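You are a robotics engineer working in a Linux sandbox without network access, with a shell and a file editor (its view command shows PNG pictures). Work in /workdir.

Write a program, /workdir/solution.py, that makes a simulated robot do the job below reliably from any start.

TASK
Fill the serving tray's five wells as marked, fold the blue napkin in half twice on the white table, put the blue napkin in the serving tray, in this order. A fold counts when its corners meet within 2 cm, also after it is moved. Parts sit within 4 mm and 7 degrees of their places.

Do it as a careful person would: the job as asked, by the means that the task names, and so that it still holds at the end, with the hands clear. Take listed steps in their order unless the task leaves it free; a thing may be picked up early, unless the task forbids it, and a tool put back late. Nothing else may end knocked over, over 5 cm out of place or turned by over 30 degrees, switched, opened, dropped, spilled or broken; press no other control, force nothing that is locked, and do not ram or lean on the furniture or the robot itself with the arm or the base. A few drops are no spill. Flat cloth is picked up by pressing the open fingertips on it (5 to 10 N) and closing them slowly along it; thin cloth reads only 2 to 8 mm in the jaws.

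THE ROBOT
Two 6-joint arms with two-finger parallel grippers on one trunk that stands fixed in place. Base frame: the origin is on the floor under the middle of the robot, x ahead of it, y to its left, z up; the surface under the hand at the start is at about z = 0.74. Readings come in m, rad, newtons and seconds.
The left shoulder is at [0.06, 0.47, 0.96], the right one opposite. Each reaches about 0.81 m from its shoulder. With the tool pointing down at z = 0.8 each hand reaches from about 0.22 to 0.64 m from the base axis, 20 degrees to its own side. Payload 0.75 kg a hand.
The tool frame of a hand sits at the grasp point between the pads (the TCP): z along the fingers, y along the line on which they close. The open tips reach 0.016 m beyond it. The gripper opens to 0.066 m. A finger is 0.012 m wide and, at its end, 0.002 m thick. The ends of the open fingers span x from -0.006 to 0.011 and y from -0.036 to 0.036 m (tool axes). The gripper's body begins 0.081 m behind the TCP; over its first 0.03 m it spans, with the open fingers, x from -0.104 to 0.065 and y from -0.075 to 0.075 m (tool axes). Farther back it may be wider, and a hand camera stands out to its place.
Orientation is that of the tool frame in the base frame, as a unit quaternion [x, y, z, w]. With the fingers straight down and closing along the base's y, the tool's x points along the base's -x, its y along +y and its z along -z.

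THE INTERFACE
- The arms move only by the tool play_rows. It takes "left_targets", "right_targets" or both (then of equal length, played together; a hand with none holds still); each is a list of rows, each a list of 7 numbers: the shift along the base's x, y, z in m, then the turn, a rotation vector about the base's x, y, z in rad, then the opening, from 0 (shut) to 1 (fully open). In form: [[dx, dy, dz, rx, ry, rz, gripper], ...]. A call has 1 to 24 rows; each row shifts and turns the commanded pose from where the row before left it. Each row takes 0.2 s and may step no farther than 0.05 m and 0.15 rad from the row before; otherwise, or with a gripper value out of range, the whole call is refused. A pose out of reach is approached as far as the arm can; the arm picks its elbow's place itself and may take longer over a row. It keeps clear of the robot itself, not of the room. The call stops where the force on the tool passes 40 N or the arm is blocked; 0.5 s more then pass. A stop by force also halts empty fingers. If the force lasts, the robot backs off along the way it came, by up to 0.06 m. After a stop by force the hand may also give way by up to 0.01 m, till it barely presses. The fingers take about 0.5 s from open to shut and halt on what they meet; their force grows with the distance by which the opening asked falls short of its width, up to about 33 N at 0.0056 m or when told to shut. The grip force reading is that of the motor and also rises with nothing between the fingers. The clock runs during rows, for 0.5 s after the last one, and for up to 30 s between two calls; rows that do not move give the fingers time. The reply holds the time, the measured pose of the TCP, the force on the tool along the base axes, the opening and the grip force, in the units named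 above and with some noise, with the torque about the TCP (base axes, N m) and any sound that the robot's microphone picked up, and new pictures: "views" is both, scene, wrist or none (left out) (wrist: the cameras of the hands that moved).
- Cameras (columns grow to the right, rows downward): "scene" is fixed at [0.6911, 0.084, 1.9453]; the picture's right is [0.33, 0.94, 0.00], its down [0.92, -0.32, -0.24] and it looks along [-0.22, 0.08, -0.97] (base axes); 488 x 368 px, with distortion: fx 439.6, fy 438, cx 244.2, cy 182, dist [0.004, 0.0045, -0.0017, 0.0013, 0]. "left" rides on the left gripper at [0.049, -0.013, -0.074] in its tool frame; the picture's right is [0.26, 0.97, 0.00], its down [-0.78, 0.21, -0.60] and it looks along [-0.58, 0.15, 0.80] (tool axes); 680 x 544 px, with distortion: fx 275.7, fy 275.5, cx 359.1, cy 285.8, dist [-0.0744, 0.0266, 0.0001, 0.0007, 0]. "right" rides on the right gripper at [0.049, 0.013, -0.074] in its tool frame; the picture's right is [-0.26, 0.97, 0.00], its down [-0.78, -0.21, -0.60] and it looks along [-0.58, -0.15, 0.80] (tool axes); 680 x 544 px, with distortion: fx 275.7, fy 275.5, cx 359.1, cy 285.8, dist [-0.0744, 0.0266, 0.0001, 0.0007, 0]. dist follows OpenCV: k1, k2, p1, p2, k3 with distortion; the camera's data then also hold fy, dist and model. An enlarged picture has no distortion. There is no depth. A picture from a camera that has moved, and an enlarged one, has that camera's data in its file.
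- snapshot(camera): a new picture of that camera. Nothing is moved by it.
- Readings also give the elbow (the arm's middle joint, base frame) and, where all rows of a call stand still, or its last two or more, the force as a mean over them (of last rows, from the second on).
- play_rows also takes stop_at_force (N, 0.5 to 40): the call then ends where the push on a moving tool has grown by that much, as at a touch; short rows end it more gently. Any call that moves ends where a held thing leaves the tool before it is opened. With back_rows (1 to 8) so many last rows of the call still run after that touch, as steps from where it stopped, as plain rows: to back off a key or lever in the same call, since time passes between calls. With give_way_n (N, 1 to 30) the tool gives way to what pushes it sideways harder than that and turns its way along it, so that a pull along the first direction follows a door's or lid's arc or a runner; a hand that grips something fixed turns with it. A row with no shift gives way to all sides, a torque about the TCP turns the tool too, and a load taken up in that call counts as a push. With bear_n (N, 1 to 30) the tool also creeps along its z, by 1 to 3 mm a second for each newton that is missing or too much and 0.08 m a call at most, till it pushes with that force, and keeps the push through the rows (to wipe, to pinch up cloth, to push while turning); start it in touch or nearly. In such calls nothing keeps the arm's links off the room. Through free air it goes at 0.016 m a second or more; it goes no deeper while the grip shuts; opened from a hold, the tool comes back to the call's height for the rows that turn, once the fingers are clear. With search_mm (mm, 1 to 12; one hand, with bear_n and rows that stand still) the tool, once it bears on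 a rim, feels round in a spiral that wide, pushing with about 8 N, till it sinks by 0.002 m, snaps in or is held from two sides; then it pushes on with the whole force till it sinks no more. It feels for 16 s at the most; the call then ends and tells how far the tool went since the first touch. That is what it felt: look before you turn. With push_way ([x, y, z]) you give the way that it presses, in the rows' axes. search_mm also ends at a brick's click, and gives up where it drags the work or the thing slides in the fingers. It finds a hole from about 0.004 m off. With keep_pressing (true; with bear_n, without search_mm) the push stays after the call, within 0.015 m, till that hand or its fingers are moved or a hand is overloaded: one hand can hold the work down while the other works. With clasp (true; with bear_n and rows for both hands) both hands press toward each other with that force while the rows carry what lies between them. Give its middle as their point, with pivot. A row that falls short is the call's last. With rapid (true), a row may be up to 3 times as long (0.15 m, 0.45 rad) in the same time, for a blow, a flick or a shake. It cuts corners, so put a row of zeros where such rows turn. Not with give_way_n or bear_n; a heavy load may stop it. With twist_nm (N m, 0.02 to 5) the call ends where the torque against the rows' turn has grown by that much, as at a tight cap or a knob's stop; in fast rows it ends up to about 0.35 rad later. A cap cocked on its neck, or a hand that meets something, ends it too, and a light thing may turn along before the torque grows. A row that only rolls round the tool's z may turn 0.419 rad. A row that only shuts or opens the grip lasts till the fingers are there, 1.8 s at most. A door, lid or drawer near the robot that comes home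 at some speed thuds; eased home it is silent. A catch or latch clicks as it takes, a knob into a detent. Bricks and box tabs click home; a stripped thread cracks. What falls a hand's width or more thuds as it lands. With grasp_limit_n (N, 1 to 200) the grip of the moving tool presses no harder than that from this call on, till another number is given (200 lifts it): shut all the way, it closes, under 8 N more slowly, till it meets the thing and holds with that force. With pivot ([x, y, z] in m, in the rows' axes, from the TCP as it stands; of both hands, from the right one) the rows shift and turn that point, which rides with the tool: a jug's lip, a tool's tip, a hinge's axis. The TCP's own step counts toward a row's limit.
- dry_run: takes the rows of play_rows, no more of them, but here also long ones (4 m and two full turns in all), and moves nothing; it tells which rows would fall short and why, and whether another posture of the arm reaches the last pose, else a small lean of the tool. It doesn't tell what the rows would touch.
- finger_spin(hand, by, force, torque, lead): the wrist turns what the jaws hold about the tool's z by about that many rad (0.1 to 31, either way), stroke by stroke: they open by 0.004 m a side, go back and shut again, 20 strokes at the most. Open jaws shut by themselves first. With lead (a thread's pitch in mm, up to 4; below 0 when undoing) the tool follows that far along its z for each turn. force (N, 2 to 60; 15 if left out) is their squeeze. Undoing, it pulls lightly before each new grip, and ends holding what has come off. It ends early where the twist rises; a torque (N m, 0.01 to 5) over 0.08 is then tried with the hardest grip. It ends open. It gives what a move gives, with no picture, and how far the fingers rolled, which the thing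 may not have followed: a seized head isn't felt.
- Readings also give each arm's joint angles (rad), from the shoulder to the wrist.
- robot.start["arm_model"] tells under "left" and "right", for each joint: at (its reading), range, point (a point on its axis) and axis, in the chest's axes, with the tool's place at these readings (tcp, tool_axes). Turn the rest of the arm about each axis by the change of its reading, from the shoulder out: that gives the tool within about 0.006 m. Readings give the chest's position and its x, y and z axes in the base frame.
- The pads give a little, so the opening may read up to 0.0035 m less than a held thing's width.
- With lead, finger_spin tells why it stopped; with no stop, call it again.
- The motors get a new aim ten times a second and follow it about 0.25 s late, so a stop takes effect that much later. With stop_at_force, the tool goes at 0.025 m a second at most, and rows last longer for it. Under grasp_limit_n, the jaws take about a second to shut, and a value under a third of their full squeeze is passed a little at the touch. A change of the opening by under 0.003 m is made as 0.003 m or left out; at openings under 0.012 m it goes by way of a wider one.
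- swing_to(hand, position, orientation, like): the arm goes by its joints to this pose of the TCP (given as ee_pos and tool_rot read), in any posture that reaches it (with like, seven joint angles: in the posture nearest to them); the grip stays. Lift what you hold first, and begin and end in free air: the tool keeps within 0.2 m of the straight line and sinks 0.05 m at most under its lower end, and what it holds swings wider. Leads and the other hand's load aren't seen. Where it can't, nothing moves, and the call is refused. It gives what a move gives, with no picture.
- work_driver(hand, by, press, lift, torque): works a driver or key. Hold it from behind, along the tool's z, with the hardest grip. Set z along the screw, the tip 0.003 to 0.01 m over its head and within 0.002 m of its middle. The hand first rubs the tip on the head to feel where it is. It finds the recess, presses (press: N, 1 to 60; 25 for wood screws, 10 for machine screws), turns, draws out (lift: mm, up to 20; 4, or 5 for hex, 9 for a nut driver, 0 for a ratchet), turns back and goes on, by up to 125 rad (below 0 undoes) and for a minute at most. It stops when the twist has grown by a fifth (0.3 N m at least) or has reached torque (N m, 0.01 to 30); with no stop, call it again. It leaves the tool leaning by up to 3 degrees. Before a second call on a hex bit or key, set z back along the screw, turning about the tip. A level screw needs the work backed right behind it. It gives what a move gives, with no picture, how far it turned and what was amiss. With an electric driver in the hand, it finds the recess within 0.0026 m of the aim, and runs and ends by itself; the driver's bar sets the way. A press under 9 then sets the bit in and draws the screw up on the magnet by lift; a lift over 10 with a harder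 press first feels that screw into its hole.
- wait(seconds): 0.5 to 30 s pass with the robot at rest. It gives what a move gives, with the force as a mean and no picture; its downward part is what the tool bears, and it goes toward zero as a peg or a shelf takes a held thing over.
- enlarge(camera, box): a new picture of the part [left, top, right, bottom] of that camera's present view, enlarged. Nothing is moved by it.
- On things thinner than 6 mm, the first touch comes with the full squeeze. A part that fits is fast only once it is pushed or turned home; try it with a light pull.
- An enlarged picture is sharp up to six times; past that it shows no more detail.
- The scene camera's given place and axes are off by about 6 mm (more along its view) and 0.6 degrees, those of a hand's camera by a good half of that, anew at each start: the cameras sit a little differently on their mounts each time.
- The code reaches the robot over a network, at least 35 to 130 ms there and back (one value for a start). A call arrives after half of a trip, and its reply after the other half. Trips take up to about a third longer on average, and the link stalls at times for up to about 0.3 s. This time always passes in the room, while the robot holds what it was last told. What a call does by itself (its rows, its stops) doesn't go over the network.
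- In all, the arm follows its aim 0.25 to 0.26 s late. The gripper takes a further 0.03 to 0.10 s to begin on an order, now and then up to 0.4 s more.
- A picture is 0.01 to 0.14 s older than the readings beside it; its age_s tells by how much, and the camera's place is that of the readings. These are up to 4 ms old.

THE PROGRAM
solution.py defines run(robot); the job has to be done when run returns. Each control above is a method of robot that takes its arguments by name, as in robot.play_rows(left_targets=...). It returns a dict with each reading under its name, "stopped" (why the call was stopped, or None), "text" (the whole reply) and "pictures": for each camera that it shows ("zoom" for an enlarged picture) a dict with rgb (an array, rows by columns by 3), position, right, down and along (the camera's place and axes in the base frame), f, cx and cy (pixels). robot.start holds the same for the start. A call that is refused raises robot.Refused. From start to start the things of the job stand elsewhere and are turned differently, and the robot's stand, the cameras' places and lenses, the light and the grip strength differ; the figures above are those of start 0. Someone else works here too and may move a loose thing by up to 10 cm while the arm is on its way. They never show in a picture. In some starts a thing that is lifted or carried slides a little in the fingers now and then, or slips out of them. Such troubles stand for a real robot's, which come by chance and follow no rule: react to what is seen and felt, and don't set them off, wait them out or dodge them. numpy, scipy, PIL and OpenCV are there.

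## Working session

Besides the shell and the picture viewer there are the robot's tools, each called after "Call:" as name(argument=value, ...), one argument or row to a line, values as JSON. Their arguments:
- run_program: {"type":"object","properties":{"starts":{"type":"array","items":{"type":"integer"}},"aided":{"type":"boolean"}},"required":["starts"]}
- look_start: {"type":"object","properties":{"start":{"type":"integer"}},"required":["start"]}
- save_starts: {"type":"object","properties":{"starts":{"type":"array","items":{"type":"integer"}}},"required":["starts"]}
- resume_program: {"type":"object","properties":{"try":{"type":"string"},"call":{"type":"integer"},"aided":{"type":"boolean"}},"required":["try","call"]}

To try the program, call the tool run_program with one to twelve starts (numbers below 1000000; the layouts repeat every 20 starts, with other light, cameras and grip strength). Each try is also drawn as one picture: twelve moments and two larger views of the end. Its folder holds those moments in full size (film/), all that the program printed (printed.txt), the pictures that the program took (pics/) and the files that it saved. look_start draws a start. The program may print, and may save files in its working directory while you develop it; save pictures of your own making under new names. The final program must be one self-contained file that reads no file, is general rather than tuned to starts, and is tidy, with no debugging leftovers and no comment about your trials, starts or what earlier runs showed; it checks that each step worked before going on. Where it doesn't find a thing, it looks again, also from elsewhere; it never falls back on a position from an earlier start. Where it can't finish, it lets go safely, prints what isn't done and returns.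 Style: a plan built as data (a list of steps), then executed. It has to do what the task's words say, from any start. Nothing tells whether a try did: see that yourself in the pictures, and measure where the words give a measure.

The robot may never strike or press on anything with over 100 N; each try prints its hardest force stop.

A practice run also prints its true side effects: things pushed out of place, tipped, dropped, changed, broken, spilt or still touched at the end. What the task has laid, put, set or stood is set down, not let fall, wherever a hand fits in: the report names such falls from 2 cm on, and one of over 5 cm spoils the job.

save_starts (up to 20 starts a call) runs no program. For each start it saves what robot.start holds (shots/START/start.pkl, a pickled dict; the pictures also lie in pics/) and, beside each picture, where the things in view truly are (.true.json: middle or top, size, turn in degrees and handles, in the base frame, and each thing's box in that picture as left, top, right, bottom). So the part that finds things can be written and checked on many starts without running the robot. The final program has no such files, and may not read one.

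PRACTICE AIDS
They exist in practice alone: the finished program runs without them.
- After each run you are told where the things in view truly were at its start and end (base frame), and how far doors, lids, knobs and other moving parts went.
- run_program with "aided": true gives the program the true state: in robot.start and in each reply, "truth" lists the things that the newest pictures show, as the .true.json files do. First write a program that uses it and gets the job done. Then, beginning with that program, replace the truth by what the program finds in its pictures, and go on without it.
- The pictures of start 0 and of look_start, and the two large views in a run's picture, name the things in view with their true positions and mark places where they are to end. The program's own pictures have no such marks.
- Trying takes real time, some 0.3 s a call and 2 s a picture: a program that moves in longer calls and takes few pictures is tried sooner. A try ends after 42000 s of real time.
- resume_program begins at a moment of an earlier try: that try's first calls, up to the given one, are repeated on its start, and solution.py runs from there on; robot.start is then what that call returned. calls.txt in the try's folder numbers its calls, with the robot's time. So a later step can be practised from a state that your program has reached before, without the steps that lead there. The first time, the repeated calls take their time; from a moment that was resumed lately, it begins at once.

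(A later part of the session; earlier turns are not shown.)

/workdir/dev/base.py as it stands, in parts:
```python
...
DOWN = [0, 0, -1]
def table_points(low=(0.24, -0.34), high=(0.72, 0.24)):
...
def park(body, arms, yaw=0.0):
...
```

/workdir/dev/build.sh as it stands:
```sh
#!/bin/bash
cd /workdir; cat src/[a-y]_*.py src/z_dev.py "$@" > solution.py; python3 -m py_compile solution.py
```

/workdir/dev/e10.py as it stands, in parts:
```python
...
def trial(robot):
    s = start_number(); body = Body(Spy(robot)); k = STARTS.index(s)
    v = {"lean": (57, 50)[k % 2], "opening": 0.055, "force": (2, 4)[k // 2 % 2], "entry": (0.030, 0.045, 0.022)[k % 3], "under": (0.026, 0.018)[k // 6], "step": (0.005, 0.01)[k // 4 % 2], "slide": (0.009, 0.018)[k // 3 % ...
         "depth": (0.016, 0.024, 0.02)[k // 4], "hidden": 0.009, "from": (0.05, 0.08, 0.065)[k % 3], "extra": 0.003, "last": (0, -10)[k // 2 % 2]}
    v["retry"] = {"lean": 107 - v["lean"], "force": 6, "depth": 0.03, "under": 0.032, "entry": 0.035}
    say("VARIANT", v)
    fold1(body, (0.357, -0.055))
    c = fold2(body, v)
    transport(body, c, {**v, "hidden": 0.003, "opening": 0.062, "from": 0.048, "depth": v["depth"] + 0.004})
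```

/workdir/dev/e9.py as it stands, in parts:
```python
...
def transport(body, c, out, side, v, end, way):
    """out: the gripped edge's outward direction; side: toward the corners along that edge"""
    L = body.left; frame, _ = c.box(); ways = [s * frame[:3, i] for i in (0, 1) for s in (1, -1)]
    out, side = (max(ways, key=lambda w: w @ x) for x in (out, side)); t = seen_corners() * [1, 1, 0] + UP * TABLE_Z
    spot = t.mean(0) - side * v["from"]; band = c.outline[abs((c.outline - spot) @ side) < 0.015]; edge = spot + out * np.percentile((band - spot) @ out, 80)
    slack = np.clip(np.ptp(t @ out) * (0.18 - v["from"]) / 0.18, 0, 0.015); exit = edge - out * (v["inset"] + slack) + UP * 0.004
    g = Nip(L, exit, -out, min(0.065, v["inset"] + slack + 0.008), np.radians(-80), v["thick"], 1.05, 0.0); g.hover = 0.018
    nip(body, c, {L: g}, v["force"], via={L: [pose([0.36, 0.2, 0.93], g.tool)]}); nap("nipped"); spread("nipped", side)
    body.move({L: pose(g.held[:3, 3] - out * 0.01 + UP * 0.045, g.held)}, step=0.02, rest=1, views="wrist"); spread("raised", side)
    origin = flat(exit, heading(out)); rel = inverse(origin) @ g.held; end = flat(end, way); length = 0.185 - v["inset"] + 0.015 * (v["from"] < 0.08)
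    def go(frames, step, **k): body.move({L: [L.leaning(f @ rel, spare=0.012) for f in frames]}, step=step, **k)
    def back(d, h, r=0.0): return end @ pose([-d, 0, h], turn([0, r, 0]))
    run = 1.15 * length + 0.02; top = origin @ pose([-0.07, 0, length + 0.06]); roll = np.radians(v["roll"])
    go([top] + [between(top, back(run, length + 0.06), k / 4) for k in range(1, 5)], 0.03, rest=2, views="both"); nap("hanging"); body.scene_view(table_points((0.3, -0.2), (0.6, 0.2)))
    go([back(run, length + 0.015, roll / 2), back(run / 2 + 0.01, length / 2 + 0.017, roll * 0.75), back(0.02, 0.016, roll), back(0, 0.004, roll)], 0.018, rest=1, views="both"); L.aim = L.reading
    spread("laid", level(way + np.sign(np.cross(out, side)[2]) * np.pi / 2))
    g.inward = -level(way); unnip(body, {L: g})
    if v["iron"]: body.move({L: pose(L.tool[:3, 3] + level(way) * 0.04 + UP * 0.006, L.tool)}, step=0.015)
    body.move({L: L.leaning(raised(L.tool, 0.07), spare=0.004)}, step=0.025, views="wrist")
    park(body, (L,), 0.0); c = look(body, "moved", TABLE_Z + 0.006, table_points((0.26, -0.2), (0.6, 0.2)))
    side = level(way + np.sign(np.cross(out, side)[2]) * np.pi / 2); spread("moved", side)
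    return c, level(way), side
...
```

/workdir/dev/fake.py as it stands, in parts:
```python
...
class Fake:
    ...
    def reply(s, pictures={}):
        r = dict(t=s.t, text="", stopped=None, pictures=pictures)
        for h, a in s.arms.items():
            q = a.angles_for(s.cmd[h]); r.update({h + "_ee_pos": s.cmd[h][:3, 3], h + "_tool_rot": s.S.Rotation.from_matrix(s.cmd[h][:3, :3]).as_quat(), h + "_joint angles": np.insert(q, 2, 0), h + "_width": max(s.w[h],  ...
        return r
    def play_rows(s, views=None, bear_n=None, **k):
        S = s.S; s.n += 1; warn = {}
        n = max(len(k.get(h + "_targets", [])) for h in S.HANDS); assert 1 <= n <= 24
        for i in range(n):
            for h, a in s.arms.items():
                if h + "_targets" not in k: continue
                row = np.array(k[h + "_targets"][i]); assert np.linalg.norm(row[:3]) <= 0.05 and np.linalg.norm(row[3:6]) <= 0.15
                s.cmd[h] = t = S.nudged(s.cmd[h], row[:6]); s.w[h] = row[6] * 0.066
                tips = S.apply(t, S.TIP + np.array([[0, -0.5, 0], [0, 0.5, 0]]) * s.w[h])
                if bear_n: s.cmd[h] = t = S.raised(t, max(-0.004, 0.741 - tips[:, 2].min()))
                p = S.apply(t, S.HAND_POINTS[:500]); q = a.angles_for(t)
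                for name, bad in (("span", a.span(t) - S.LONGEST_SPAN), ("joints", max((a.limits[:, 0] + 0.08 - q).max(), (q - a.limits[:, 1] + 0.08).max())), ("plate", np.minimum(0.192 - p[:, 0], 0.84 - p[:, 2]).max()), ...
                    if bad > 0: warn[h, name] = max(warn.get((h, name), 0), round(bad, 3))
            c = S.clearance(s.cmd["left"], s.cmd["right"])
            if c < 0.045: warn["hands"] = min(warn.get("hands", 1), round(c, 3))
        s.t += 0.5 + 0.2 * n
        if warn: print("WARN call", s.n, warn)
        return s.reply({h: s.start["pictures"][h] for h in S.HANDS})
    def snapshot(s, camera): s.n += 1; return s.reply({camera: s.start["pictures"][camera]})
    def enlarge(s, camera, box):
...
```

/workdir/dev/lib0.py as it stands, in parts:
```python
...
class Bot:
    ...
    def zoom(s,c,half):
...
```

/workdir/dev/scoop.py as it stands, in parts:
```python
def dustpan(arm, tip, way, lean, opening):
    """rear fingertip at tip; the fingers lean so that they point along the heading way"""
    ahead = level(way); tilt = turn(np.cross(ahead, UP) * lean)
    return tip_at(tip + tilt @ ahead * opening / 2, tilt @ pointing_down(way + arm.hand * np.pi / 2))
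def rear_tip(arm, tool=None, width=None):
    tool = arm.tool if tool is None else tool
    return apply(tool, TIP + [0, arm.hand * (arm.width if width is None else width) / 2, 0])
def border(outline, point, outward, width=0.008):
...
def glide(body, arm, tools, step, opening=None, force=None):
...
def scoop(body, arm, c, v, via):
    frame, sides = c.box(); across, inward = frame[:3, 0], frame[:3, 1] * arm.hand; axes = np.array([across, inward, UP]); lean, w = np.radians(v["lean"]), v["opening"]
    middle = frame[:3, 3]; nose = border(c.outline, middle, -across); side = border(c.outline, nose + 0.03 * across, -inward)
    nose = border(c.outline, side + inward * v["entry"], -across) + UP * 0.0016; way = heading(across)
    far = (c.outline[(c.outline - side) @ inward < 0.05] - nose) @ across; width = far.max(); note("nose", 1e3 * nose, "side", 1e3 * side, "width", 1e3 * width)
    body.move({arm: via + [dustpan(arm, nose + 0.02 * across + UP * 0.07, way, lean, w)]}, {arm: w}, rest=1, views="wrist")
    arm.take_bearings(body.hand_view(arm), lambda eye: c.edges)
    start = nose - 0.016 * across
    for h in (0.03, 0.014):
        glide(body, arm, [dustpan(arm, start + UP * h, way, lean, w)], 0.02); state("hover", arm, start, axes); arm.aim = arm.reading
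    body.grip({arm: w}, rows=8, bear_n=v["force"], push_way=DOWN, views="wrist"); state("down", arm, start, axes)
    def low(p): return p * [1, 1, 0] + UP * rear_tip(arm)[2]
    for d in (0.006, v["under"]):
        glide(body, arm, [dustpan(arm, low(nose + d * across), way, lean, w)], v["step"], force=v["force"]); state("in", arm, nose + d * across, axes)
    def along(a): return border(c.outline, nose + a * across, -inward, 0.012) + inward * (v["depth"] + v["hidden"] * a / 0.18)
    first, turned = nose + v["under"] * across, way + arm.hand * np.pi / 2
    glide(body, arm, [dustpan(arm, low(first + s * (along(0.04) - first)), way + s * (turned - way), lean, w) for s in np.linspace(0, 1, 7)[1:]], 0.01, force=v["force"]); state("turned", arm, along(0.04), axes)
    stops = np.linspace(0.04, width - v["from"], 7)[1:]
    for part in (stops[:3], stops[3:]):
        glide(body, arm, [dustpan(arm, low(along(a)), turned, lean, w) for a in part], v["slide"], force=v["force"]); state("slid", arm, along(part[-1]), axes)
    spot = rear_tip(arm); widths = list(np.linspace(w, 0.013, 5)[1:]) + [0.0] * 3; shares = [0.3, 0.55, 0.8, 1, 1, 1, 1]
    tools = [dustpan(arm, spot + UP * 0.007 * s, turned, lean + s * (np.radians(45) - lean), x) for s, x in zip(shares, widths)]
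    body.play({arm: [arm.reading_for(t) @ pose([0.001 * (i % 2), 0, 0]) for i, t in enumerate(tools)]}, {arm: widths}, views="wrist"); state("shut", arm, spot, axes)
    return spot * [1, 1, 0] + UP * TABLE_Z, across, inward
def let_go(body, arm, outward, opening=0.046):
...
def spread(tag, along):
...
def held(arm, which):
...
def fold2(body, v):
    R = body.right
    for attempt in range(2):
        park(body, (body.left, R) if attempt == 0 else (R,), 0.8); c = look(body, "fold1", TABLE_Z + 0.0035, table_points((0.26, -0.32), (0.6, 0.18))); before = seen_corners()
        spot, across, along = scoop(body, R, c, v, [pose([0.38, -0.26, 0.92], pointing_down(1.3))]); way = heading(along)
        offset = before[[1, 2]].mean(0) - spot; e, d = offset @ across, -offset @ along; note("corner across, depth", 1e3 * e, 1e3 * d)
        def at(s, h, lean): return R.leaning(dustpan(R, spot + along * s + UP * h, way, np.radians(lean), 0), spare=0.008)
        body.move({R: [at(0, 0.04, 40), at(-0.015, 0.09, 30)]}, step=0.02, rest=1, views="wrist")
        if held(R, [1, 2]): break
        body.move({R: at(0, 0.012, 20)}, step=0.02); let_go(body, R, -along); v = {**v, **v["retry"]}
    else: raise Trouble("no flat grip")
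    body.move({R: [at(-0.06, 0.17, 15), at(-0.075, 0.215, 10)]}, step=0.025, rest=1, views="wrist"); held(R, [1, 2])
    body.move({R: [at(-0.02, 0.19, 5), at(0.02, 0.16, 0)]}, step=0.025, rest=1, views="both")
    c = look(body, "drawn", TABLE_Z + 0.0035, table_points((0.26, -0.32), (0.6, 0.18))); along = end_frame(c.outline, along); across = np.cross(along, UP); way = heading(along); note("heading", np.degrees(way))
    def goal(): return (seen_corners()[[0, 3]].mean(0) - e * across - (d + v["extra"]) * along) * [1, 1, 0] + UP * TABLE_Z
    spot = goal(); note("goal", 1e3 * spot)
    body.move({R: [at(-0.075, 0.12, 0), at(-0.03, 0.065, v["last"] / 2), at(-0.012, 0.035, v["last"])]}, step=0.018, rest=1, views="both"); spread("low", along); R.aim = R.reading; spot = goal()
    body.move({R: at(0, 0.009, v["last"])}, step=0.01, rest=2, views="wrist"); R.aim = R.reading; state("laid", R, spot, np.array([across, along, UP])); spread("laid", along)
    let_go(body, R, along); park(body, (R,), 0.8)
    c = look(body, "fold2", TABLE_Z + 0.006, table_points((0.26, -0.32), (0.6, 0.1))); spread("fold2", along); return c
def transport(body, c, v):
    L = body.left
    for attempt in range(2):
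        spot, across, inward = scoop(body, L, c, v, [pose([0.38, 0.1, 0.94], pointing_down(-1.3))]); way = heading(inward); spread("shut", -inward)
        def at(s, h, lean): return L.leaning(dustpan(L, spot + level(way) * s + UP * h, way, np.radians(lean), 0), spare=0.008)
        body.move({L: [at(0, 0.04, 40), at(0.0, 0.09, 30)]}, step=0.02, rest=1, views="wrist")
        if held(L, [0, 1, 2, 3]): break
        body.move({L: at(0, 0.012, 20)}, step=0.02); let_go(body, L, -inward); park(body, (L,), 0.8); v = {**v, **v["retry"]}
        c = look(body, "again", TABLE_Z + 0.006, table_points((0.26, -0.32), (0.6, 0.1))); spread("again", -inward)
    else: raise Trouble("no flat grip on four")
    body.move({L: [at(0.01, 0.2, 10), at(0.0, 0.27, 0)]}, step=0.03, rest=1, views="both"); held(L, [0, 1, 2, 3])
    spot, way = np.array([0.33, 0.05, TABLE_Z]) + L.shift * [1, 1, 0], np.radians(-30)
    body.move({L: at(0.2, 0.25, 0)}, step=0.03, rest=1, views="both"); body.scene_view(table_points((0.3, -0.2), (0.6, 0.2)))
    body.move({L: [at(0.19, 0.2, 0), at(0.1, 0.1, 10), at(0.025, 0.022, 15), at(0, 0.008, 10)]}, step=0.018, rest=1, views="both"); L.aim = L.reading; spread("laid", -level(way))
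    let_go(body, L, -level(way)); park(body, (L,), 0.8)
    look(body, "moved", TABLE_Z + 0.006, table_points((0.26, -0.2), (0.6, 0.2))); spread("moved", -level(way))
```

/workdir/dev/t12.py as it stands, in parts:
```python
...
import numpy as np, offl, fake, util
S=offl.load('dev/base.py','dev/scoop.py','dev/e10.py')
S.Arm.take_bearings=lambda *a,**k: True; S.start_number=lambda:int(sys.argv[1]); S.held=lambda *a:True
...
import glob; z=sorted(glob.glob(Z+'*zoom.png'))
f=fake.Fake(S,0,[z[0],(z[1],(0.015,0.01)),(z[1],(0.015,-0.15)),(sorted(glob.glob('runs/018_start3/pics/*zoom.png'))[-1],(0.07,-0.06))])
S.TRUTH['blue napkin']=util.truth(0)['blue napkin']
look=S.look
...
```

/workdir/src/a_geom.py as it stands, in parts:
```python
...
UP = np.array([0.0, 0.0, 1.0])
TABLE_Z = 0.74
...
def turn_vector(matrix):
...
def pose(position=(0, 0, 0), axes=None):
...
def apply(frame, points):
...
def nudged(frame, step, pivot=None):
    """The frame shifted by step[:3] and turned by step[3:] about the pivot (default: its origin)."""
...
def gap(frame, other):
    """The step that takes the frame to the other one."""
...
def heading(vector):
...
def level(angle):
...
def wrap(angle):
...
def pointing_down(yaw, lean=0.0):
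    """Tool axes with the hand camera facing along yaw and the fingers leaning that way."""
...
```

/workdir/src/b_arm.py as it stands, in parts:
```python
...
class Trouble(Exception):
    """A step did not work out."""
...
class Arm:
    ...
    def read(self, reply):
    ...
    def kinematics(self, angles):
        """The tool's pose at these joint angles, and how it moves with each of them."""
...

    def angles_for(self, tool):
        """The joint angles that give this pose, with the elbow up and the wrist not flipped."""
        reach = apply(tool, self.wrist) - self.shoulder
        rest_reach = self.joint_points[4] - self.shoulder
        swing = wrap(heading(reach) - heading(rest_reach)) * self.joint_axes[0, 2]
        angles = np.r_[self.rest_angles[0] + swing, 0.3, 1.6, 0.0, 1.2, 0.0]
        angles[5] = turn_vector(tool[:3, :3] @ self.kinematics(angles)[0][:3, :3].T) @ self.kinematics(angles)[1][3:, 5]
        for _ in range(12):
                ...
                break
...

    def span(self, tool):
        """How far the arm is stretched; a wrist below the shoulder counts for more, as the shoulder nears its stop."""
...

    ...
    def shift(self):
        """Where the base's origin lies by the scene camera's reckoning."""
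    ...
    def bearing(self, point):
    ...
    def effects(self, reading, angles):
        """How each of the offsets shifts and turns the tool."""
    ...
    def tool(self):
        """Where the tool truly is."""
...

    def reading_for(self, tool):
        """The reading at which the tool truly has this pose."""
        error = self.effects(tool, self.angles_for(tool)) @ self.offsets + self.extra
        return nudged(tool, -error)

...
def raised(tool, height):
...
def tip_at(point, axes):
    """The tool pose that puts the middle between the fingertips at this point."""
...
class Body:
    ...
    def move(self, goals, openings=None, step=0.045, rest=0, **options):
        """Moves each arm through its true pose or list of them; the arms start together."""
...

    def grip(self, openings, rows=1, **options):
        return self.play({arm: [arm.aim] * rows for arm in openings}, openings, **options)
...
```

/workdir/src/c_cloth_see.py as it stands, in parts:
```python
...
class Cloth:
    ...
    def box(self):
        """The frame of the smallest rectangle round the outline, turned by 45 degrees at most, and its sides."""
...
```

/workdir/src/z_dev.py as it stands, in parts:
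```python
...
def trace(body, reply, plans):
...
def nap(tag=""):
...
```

```bash
cd /workdir && python3 - <<'E'
s=open('dev/scoop.py').read()
s=s.replace("tilt @ pointing_down(way + arm.hand * np.pi / 2))","tilt @ pointing_down(way - arm.hand * np.pi / 2))")
s=s.replace("TIP + [0, arm.hand * (arm.width","TIP + [0, -arm.hand * (arm.width")
s=s.replace("pointing_down(1.3))]); way = heading(along)","pointing_down(-1.3))]); way = heading(along)")
s=s.replace("[pose([0.38, 0.1, 0.94], pointing_down(-1.3))]","[pose([0.38, 0.12, 0.94], pointing_down(1.3))]")
s=s.replace("park(body, (body.left, R) if attempt == 0 else (R,), 0.8)","park(body, (body.left, R) if attempt == 0 else (R,), 0.0)")
s=s.replace("let_go(body, R, along); park(body, (R,), 0.8)","let_go(body, R, along); park(body, (R,), 0.0)").replace("park(body, (L,), 0.8)","park(body, (L,), 0.0)")
s=s.replace("def transport(body, c, v):","""def drag(body, c, arm, by, force):
    middle = c.box()[0][:3, 3] + UP * 0.006; way = arm.bearing(middle); t = tip_at(middle, pointing_down(way, np.radians(18)))
    body.move({arm: [raised(t, 0.1), raised(t, 0.02)]}, {arm: 0.066}, rest=1); arm.aim = arm.reading
    body.grip({arm: 0.066}, rows=8, bear_n=force, push_way=DOWN)
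    glide(body, arm, [nudged(arm.tool, np.r_[by, 0, 0, 0])], 0.012, force=force); nap("dragged")
    body.move({arm: raised(arm.tool, 0.06)}, step=0.02); park(body, (arm,), 0.0)
    c = look(body, "dragged", TABLE_Z + 0.006, table_points((0.26, -0.32), (0.6, 0.12))); spread("dragged", level(np.pi / 2)); return c
def transport(body, c, v):""")
open('dev/scoop.py','w').write(s)
s=open('dev/e10.py').read()
s=s.replace("(0.357, -0.055)","(0.364, -0.055)").replace("    transport(body","    c = drag(body, c, body.right, np.array([0, 0.035 - c.outline[:, 1].max() + body.right.shift[1], 0]), v['force'] + 1)\n    transport(body")
open('dev/e10.py','w').write(s)
s=open('dev/t12.py').read()
s=s.replace("(sorted(glob.glob('runs/018_start3/pics/*zoom.png'))[-1],(0.07,-0.06))]","(sorted(glob.glob('runs/018_start3/pics/*zoom.png'))[-1],(0.11,-0.06)),(sorted(glob.glob('runs/018_start3/pics/*zoom.png'))[-1],(0.11,0.02))]").replace("(0.015,0.01)","(0.022,0.01)").replace("(0.015,-0.15)","(0.022,-0.15)")
open('dev/t12.py','w').write(s)
E
time python3 dev/t12.py 0 2>&1 | cut -c1-200
```

```text
VARIANT {'lean': 57, 'opening': 0.055, 'force': 2, 'entry': 0.03, 'under': 0.026, 'step': 0.005, 'slide': 0.009, 'depth': 0.016, 'hidden': 0.009, 'from': 0.05, 'extra': 0.003, 'last': 0, 'retry': {'le
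1 3.1 [('left', array([261., 586., 984.]), array([-27., -29., 129.,  -0.,  80., -72.])), ('right', array([ 261., -526.,  984.]), array([ -9., -33., 132.,  -0.,  82., -55.]))]
    seen [436.6 -32.8] -0.6 [374.7 374.6] 1.006 36
    truth map residual [-1.5  0.5  1.5  0.5 -0.5 -0.5  0.5 -0.5]
3 6.2 [('left', array([455., 129., 821.]), array([ 43.,  38.,  76.,  -0.,  66., -47.])), ('right', array([ 455., -199.,  821.]), array([ 36.,  30.,  90.,  -0.,  60., -54.]))]
4 7.9 [('left', array([453., 131., 753.]), array([ 43.,  45.,  78.,  -0.,  58., -47.])), ('right', array([ 453., -201.,  753.]), array([ 36.,  38.,  92.,  -0.,  51., -54.]))]
    settle left [0. 0. 0.] [-0.  0. -0.]
    settle right [0. 0. 0.] [0. 0. 0.]
5 10.4 [('left', array([453., 131., 741.]), array([ 43.,  46.,  78.,  -0.,  57., -47.])), ('right', array([ 453., -201.,  741.]), array([ 36.,  39.,  92.,  -0.,  50., -54.]))]
    pressed left [-2.2  2.1 -0.3] [0.6 0.7 0. ]
    pressed right [-2.5 -1.8 -0.2] [-0.5  0.7 -0. ]
6 13.9 [('left', array([430., 132., 741.]), array([ 43.,  46.,  78.,  -0.,  57., -47.])), ('right', array([ 430., -202.,  741.]), array([ 36.,  39.,  92.,  -0.,  50., -54.]))]
    closed left [-2.2  3.1 -0.5] [0.6 0.7 0. ] WIDTH 2.0
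    closed right [-2.5 -2.8 -0.5] [-0.5  0.7 -0. ] WIDTH 2.0
7 15.2 [('left', array([430., 132., 781.]), array([ 43.,  42.,  77.,  -0.,  62., -47.])), ('right', array([ 430., -202.,  781.]), array([ 36.,  35.,  91.,  -0.,  55., -54.]))]
8 18.9 [('left', array([581., 109., 919.]), array([ 37.,  44.,  49.,  -6.,  65., -51.])), ('right', array([ 581., -219.,  919.]), array([ 27.,  43.,  49.,  -4.,  80., -62.]))]
9 22.8 [('left', array([365., 109., 746.]), array([ 56.,  37.,  98., -20.,  39., -19.])), ('right', array([ 365., -219.,  746.]), array([ 46.,  26., 119., -25.,  26., -22.]))]
10 23.7 [('left', array([365., 109., 754.]), array([ 56.,  36.,  98., -20.,  40., -20.])), ('right', array([ 365., -219.,  754.]), array([ 46.,  25., 119., -24.,  27., -23.]))]
11 24.4 [('left', array([373., 109., 756.]), array([ 56.,  36.,  98., -20.,  40., -20.])), ('right', array([ 373., -219.,  756.]), array([ 46.,  25., 119., -24.,  27., -23.]))]
12 26.7 [('left', array([354., 109., 841.]), array([ 52.,  29.,  89.,  -0.,  63., -38.])), ('right', array([ 354., -219.,  841.]), array([ 42.,  16., 110.,  -0.,  54., -48.]))]
13 30.0 [('left', array([236., 570., 984.]), array([-27., -29., 129.,  -0.,  80., -27.])), ('right', array([ 237., -510.,  984.]), array([ -9., -33., 132.,  -0.,  82.,  -9.]))]
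    seen [444.7 -56.5] -0.2 [192.5 377.5] 0.516 18
    nose [ 348.  -213.9  741.6] side [ 382.4 -244.   740. ] width 183.99739519580734
WARN call 15 {('right', 'joints'): np.float64(1.196)}
15 34.3 [('right', array([ 368., -214.,  812.]), array([  61.,   20.,  134., -100.,   48.,  239.]))]
WARN call 16 {('right', 'joints'): np.float64(1.402)}
16 35.6 [('right', array([ 332., -214.,  772.]), array([  67.,   27.,  136., -101.,   52.,  251.]))]
WARN call 17 {('right', 'joints'): np.float64(1.463)}
17 36.5 [('right', array([ 332., -214.,  756.]), array([  67.,   31.,  136., -103.,   53.,  254.]))]
WARN call 18 {('right', 'joints'): np.float64(1.515), ('right', 'plate'): np.float64(0.003)}
18 38.6 [('right', array([ 332., -214.,  741.]), array([  67.,   34.,  135., -105.,   53.,  257.]))]
WARN call 19 {('right', 'joints'): np.float64(1.51), ('right', 'plate'): np.float64(0.003)}
19 40.3 [('right', array([ 354., -213.,  741.]), array([  63.,   34.,  133., -108.,   52.,  256.]))]
WARN call 20 {('right', 'joints'): np.float64(1.482)}
20 42.0 [('right', array([ 374., -213.,  741.]), array([  60.,   35.,  131., -111.,   51.,  254.]))]
WARN call 21 {('right', 'joints'): np.float64(1.669)}
21 45.1 [('right', array([ 387., -225.,  741.]), array([ 13.,  38., 121.,  89.,  55., -64.]))]
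22 47.0 [('right', array([ 434., -221.,  741.]), array([ 12.,  42., 110.,  83.,  56., -56.]))]
23 48.9 [('right', array([ 481., -218.,  741.]), array([ 11.,  46.,  98.,  78.,  57., -47.]))]
24 50.8 [('right', array([ 481., -219.,  747.]), array([ 13.,  44.,  98.,  66.,  49., -37.]))]
    corner across, depth 41.041244652536925 29.77565119811566
25 52.5 [('right', array([ 481., -234.,  829.]), array([17., 30., 96., 38., 51., -6.]))]
26 54.4 [('right', array([ 481., -294.,  955.]), array([18., 19., 82., 10., 76., 16.]))]
27 56.3 [('right', array([ 481., -199.,  900.]), array([33., 33., 70.,  0., 77., 33.]))]
    seen [ 444.7 -216.5] -0.2 [192.5 377.5] 0.516 18
    heading 92.2025832386892
    goal [482.3 -83.  740. ]
29 59.0 [('right', array([483., -96., 775.]), array([41., 56., 51.,  0., 73., 39.]))]
30 60.5 [('right', array([482., -84., 749.]), array([42., 60., 48.,  0., 72., 40.]))]
WARN call 31 {('right', 'span'): np.float64(0.007), ('right', 'joints'): np.float64(0.019)}
31 61.8 [('right', array([482., -80., 749.]), array([44., 66., 35.,  0., 78., 42.]))]
WARN call 32 {('right', 'span'): np.float64(0.001)}
32 63.3 [('right', array([482., -80., 828.]), array([44., 54., 44.,  0., 77., 42.]))]
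33 66.4 [('right', array([ 237., -523.,  984.]), array([ -9., -33., 132.,  -0.,  82.,  -9.]))]
    seen [ 443.9 -134.6] 9.7 [193.4 197.8] 0.267 5
35 69.5 [('right', array([ 466., -159.,  766.]), array([41., 35., 96., -0., 31., -0.]))]
36 71.6 [('right', array([ 466., -159.,  741.]), array([41., 38., 96., -0., 27., -0.]))]
37 73.5 [('right', array([465., -99., 741.]), array([47., 44., 84., -3., 34.,  8.]))]
38 74.8 [('right', array([465., -99., 801.]), array([47., 38., 83., -3., 41.,  7.]))]
39 77.9 [('right', array([ 236., -533.,  984.]), array([ -9., -33., 132.,  -0.,  82.,  -9.]))]
    seen [443.9 -54.6] 9.7 [193.4 197.8] 0.267 5
    nose [342.   -3.1 741.6] side [373.8  32.8 740. ] width 183.9080866814668
WARN call 41 {('left', 'joints'): np.float64(0.623)}
41 82.4 [('left', array([362.,   0., 812.]), array([ 74.,  48.,  76., -64.,  68., 206.]))]
WARN call 42 {('left', 'joints'): np.float64(0.727)}
42 83.7 [('left', array([326.,  -6., 772.]), array([ 78.,  52.,  76., -64.,  69., 212.]))]
WARN call 43 {('left', 'joints'): np.float64(0.752)}
43 84.6 [('left', array([326.,  -6., 756.]), array([ 78.,  54.,  75., -64.,  68., 214.]))]
WARN call 44 {('left', 'joints'): np.float64(0.774), ('left', 'plate'): np.float64(0.005)}
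44 86.7 [('left', array([326.,  -6., 741.]), array([ 78.,  56.,  74., -65.,  68., 215.]))]
WARN call 45 {('left', 'joints'): np.float64(0.77), ('left', 'plate'): 0}
45 88.4 [('left', array([348.,  -3., 741.]), array([ 76.,  56.,  74., -66.,  66., 213.]))]
WARN call 46 {('left', 'joints'): np.float64(0.748)}
46 90.1 [('left', array([368.,   0., 741.]), array([ 74.,  57.,  73., -67.,  65., 212.]))]
WARN call 47 {('left', 'joints'): np.float64(1.409)}
47 93.2 [('left', array([379.,  13., 741.]), array([ 45.,  44., 102., 119.,  34., -55.]))]
48 95.1 [('left', array([426.,  19., 741.]), array([ 40.,  47.,  94., 107.,  34., -45.]))]
49 97.0 [('left', array([474.,  26., 741.]), array([ 36.,  52.,  84.,  95.,  36., -34.]))]
50 98.9 [('left', array([474.,  27., 747.]), array([ 37.,  51.,  82.,  71.,  31., -12.]))]
51 100.6 [('left', array([474.,  27., 829.]), array([40., 43., 71., 27., 46., 34.]))]
52 102.7 [('left', array([ 474.,   27., 1010.]), array([47., 36., 47.,  0., 73., 56.]))]
53 104.8 [('left', array([502., -50., 989.]), array([ 49.,  42.,  47.,   0.,  52., 109.]))]
55 109.5 [('left', array([329.,  50., 748.]), array([ 59.,  39.,  91.,  -7.,  41., 124.]))]
56 110.8 [('left', array([288.,  74., 744.]), array([ 61.,  36.,  98.,  -8.,  38., 127.]))]
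57 112.3 [('left', array([288.,  74., 824.]), array([ 61.,  27.,  96.,  -7.,  49., 125.]))]
58 115.4 [('left', array([236., 583., 984.]), array([-27., -29., 129.,  -0.,  80., -27.]))]
    seen [443.9 -54.6] 9.7 [193.4 197.8] 0.267 5
real	0m5.913s
user	0m5.655s
sys	0m0.411s
```

```bash
cd /workdir && python3 - <<'E'
s=open('src/b_arm.py').read()
old=s[s.index("    def angles_for(self, tool):"):s.index("    def span(self, tool):")]
new='''    def angles_for(self, tool, wrist=None):
        """The joint angles that give this pose, with the elbow up and the wrist bent down (1), up (-1) or as it is."""
        reach = apply(tool, self.wrist) - self.shoulder
        rest_reach = self.joint_points[4] - self.shoulder
        swing = wrap(heading(reach) - heading(rest_reach)) * self.joint_axes[0, 2]
        angles = np.r_[self.rest_angles[0] + swing, 0.3, 1.6, 0.0, 1.2, 0.0]
        angles[5] = turn_vector(tool[:3, :3] @ self.kinematics(angles)[0][:3, :3].T) @ self.kinematics(angles)[1][3:, 5]
        for _ in range(14):
            reached, slopes = self.kinematics(angles)
            step = np.linalg.solve(slopes.T @ slopes + 1e-5 * np.eye(6), slopes.T @ gap(reached, tool))
            angles = angles + step / max(1.0, 2.5 * abs(step).max())
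            if abs(step).max() < 1e-3:
                break
        if angles[4] * (wrist or self.angles[4]) < 0:
            angles[3:] = angles[3:] * [1, -1, 1] + [np.pi, 0, np.pi]
        return np.r_[angles[:3], wrap(angles[3:])]

'''
s=s.replace(old,new)
s=s.replace('''    def reading_for(self, tool):
        """The reading at which the tool truly has this pose."""
        error = self.effects(tool, self.angles_for(tool)) @ self.offsets + self.extra''','''    def reading_for(self, tool, wrist=None):
        """The reading at which the tool truly has this pose."""
        error = self.effects(tool, self.angles_for(tool, wrist)) @ self.offsets + self.extra''')
s=s.replace('''    def grip(self, openings, rows=1''','''    def swing(self, arm, tool, wrist):
        """Goes by the joints to a true pose, with the wrist bent down (1) or up (-1)."""
        reading = arm.reading_for(tool, wrist)
        reply = self.robot.swing_to(hand=arm.name, position=reading[:3, 3].tolist(),
                                    orientation=Rotation.from_matrix(reading[:3, :3]).as_quat().tolist(),
                                    like=np.insert(arm.angles_for(reading, wrist), 2, 0.0).tolist())
        self.pictures = {}
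        arm.read(reply)
        arm.aim = arm.reading
        trace(self, reply, [arm])
        if reply["stopped"] or arm.angles[4] * wrist < 0:
            raise Trouble("the wrist did not turn over")

    def grip(self, openings, rows=1''')
open('src/b_arm.py','w').write(s)

s=open('dev/scoop.py').read()
s=s.replace("""    body.move({arm: via + [dustpan(arm, nose + 0.02 * across + UP * 0.07, way, lean, w)]}, {arm: w}, rest=1, views="wrist")
""","""    body.move({arm: via}, {arm: w}); body.swing(arm, dustpan(arm, nose + 0.03 * across + UP * 0.11, way, lean, w), -1)
    body.move({arm: dustpan(arm, nose + 0.02 * across + UP * 0.07, way, lean, w)}, rest=1, views="wrist")
""")
s=s.replace("first, turned = nose + v[\"under\"] * across, way + arm.hand * np.pi / 2","first, turned, square = nose + v[\"under\"] * across, way + arm.hand * np.radians(v[\"plough\"]), way + arm.hand * np.pi / 2")
s=s.replace("""    spot = rear_tip(arm); widths""","""    if v["plough"] < 90:
        spot = rear_tip(arm); glide(body, arm, [dustpan(arm, spot, turned + s * (square - turned), lean, w) for s in (0.33, 0.66, 1)], 0.01, force=v["force"]); turned = square
    spot = rear_tip(arm); widths""")
s=s.replace("""        body.move({R: [at(0, 0.04, 40), at(-0.015, 0.09, 30)]}, step=0.02, rest=1, views="wrist")
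        if held(R, [1, 2]): break
        body.move({R: at(0, 0.012, 20)}, step=0.02); let_go(body, R, -along); v""","""        body.move({R: [at(0, 0.04, 45), at(-0.015, 0.09, 45)]}, step=0.02, rest=1, views="wrist"); good = held(R, [1, 2])
        body.swing(R, at(-0.02, 0.1, 20), 1)
        if good: break
        body.move({R: at(0, 0.012, 20)}, step=0.02); let_go(body, R, -along); v""")
s=s.replace("""        body.move({L: [at(0, 0.04, 40), at(0.0, 0.09, 30)]}, step=0.02, rest=1, views="wrist")
        if held(L, [0, 1, 2, 3]): break
""","""        body.move({L: [at(0, 0.04, 45), at(0.0, 0.09, 45)]}, step=0.02, rest=1, views="wrist"); good = held(L, [0, 1, 2, 3])
        body.swing(L, at(0.0, 0.1, 20), 1)
        if good: break
""")
s=s.replace("[pose([0.38, -0.26, 0.92], pointing_down(-1.3))]","[pose([0.38, -0.26, 0.92], pointing_down(-0.8))]").replace("[pose([0.38, 0.12, 0.94], pointing_down(1.3))]","[pose([0.38, 0.08, 0.94], pointing_down(0.8))]")
open('dev/scoop.py','w').write(s)
s=open('dev/e10.py').read()
s=s.replace('"extra": 0.003,','"extra": 0.003, "plough": (90, 60, 60, 90)[k % 4],')
open('dev/e10.py','w').write(s)
s=open('dev/fake.py').read()
s=s.replace("s.n = 0\n","s.n = 0; s.wr = {h: 1 for h in S.HANDS}; s.q = {}\n",1)
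s=s.replace("q = a.angles_for(s.cmd[h]); r.update","q = s.q[h] = a.angles_for(s.cmd[h], s.wr[h]); r.update")
s=s.replace("q = a.angles_for(t)\n","q = a.angles_for(t, s.wr[h]); jump = abs(q - s.q.get(h, q)).max(); s.q[h] = q\n")
s=s.replace('("singular",','("jump", jump - 0.6), ("singular",')
s=s.replace("    def snapshot","""    def swing_to(s, hand, position, orientation, like):
        s.n += 1; s.t += 2; s.cmd[hand] = s.S.pose(position, s.S.Rotation.from_quat(orientation).as_matrix()); s.wr[hand] = np.sign(like[5]); return s.reply()
    def snapshot""")
open('dev/fake.py','w').write(s)
E
python3 dev/t12.py 0 2>&1 | cut -c1-200 | sed -n '20,200p'; python3 dev/t12.py 1 2>&1 | grep -E "WARN|Error|Trace"
```

```text
12 26.7 [('left', array([354., 109., 841.]), array([ 52.,  29.,  89.,  -0.,  63., -38.])), ('right', array([ 354., -219.,  841.]), array([ 42.,  16., 110.,  -0.,  54., -48.]))]
13 30.0 [('left', array([236., 570., 984.]), array([-27., -29., 129.,  -0.,  80., -27.])), ('right', array([ 237., -510.,  984.]), array([ -9., -33., 132.,  -0.,  82.,  -9.]))]
    seen [444.7 -56.5] -0.2 [192.5 377.5] 0.516 18
    nose [ 348.  -213.9  741.6] side [ 382.4 -244.   740. ] width 183.99739519580734
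15 31.9 [('right', array([ 358., -277.,  904.]), array([ 33.,  10., 105.,   0.,  65.,  79.]))]
16 33.9 [('right', array([ 378., -214.,  852.]), array([ 59.,  13., 133.,  86., -46.,  48.]))]
17 34.8 [('right', array([ 368., -214.,  812.]), array([ 61.,  20., 134.,  80., -48.,  59.]))]
18 36.1 [('right', array([ 332., -214.,  772.]), array([ 67.,  27., 136.,  79., -52.,  71.]))]
19 37.0 [('right', array([ 332., -214.,  756.]), array([ 67.,  31., 136.,  77., -53.,  74.]))]
WARN call 20 {('right', 'plate'): np.float64(0.003)}
20 39.1 [('right', array([ 332., -214.,  741.]), array([ 67.,  34., 135.,  75., -53.,  77.]))]
WARN call 21 {('right', 'plate'): np.float64(0.003)}
21 40.8 [('right', array([ 354., -213.,  741.]), array([ 63.,  34., 133.,  72., -52.,  76.]))]
22 42.5 [('right', array([ 374., -213.,  741.]), array([ 60.,  35., 131.,  69., -51.,  74.]))]
23 45.6 [('right', array([ 387., -225.,  741.]), array([ 13.,  38., 121., -91., -55., 116.]))]
24 47.5 [('right', array([ 434., -221.,  741.]), array([ 12.,  42., 110., -97., -56., 124.]))]
25 49.4 [('right', array([ 481., -218.,  741.]), array([  11.,   46.,   98., -102.,  -57.,  133.]))]
26 51.3 [('right', array([ 481., -219.,  747.]), array([  13.,   44.,   98., -114.,  -49.,  143.]))]
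    corner across, depth 41.041244652536925 29.77565119811566
27 53.0 [('right', array([ 481., -234.,  829.]), array([  11.,   32.,  100., -122.,  -55.,  153.]))]
28 55.0 [('right', array([ 481., -239.,  840.]), array([20., 28., 92., 23., 54.,  8.]))]
29 56.9 [('right', array([ 481., -294.,  955.]), array([18., 19., 82., 10., 76., 16.]))]
30 58.8 [('right', array([ 481., -199.,  900.]), array([33., 33., 70.,  0., 77., 33.]))]
    seen [ 444.7 -216.5] -0.2 [192.5 377.5] 0.516 18
    heading 92.2025832386892
    goal [482.3 -83.  740. ]
32 61.5 [('right', array([483., -96., 775.]), array([41., 56., 51.,  0., 73., 39.]))]
33 63.0 [('right', array([482., -84., 749.]), array([42., 60., 48.,  0., 72., 40.]))]
WARN call 34 {('right', 'span'): np.float64(0.007), ('right', 'joints'): np.float64(0.019)}
34 64.3 [('right', array([482., -80., 749.]), array([44., 66., 35.,  0., 78., 42.]))]
WARN call 35 {('right', 'span'): np.float64(0.001)}
35 65.8 [('right', array([482., -80., 828.]), array([44., 54., 44.,  0., 77., 42.]))]
36 68.9 [('right', array([ 237., -523.,  984.]), array([ -9., -33., 132.,  -0.,  82.,  -9.]))]
    seen [ 443.9 -134.6] 9.7 [193.4 197.8] 0.267 5
38 72.0 [('right', array([ 466., -159.,  766.]), array([41., 35., 96., -0., 31., -0.]))]
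39 74.1 [('right', array([ 466., -159.,  741.]), array([41., 38., 96., -0., 27., -0.]))]
40 76.0 [('right', array([465., -99., 741.]), array([47., 44., 84., -3., 34.,  8.]))]
41 77.3 [('right', array([465., -99., 801.]), array([47., 38., 83., -3., 41.,  7.]))]
42 80.4 [('right', array([ 236., -533.,  984.]), array([ -9., -33., 132.,  -0.,  82.,  -9.]))]
    seen [443.9 -54.6] 9.7 [193.4 197.8] 0.267 5
    nose [342.   -3.1 741.6] side [373.8  32.8 740. ] width 183.9080866814668
44 83.3 [('left', array([355.,  99., 924.]), array([51., 32., 67.,  0., 81., 96.]))]
45 85.3 [('left', array([372.,   2., 852.]), array([ 73.,  44.,  75., 117., -69.,  21.]))]
46 86.2 [('left', array([362.,   0., 812.]), array([ 74.,  48.,  76., 116., -68.,  26.]))]
47 87.5 [('left', array([326.,  -6., 772.]), array([ 78.,  52.,  76., 116., -69.,  32.]))]
48 88.4 [('left', array([326.,  -6., 756.]), array([ 78.,  54.,  75., 116., -68.,  34.]))]
WARN call 49 {('left', 'plate'): np.float64(0.005)}
49 90.5 [('left', array([326.,  -6., 741.]), array([ 78.,  56.,  74., 115., -68.,  35.]))]
WARN call 50 {('left', 'plate'): 0}
50 92.2 [('left', array([348.,  -3., 741.]), array([ 76.,  56.,  74., 114., -66.,  33.]))]
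51 93.9 [('left', array([368.,   0., 741.]), array([ 74.,  57.,  73., 113., -65.,  32.]))]
52 97.0 [('left', array([379.,  13., 741.]), array([ 45.,  44., 102., -61., -34., 125.]))]
53 98.9 [('left', array([426.,  19., 741.]), array([ 40.,  47.,  94., -73., -34., 135.]))]
54 100.8 [('left', array([474.,  26., 741.]), array([ 36.,  52.,  84., -85., -36., 146.]))]
55 102.7 [('left', array([474.,  27., 747.]), array([  37.,   51.,   82., -109.,  -31.,  168.]))]
WARN call 56 {('left', 'joints'): np.float64(0.167), ('left', 'jump'): np.float64(5.629)}
56 104.4 [('left', array([474.,  27., 829.]), array([  37.,   40.,   83., -122.,  -35., -177.]))]
57 106.4 [('left', array([474.,  27., 840.]), array([42., 47., 59., 14., 59., 46.]))]
58 108.5 [('left', array([ 474.,   27., 1010.]), array([47., 36., 47.,  0., 73., 56.]))]
59 110.6 [('left', array([502., -50., 989.]), array([ 49.,  42.,  47.,   0.,  52., 109.]))]
61 115.3 [('left', array([329.,  50., 748.]), array([ 59.,  39.,  91.,  -7.,  41., 124.]))]
62 116.6 [('left', array([288.,  74., 744.]), array([ 61.,  36.,  98.,  -8.,  38., 127.]))]
63 118.1 [('left', array([288.,  74., 824.]), array([ 61.,  27.,  96.,  -7.,  49., 125.]))]
64 121.2 [('left', array([236., 583., 984.]), array([-27., -29., 129.,  -0.,  80., -27.]))]
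    seen [443.9 -54.6] 9.7 [193.4 197.8] 0.267 5
WARN call 55 {('left', 'singular'): np.float64(0.01)}
WARN call 58 {('left', 'joints'): np.float64(0.167), ('left', 'jump'): np.float64(5.629)}
```

```bash
cd /workdir && python3 - <<'E'
s=open('dev/scoop.py').read()
s=s.replace("""        body.move({L: [at(0, 0.04, 45), at(0.0, 0.09, 45)]}, step=0.02, rest=1, views="wrist"); good = held(L, [0, 1, 2, 3])
""","""        way += 0.25; body.move({L: [at(0, 0.04, 50), at(0.0, 0.09, 53)]}, step=0.02, rest=1, views="wrist"); good = held(L, [0, 1, 2, 3]); way -= 0.25
""").replace("np.radians(45) - lean","np.radians(47) - lean")
open('dev/scoop.py','w').write(s)
E
for s in 0 1 2 18; do python3 dev/t12.py $s 2>&1 | grep -E "WARN|Error|Trace"; echo; done; dev/build.sh dev/base.py dev/scoop.py dev/e10.py
```

```text
WARN call 20 {('right', 'plate'): np.float64(0.003)}
WARN call 21 {('right', 'plate'): np.float64(0.003)}
WARN call 34 {('right', 'span'): np.float64(0.007), ('right', 'joints'): np.float64(0.019)}
WARN call 35 {('right', 'span'): np.float64(0.001)}
WARN call 49 {('left', 'plate'): np.float64(0.005)}
WARN call 50 {('left', 'plate'): 0}

WARN call 55 {('left', 'singular'): np.float64(0.01)}

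WARN call 20 {('right', 'plate'): np.float64(0.003)}
WARN call 21 {('right', 'plate'): np.float64(0.003)}
WARN call 35 {('right', 'span'): np.float64(0.009), ('right', 'joints'): np.float64(0.038)}
WARN call 36 {('right', 'span'): np.float64(0.001)}
WARN call 49 {('left', 'plate'): np.float64(0.001)}
WARN call 50 {('left', 'plate'): np.float64(0.01)}
WARN call 51 {('left', 'plate'): np.float64(0.005)}

WARN call 34 {('right', 'span'): np.float64(0.009), ('right', 'joints'): np.float64(0.04)}
WARN call 35 {('right', 'span'): np.float64(0.002)}
```

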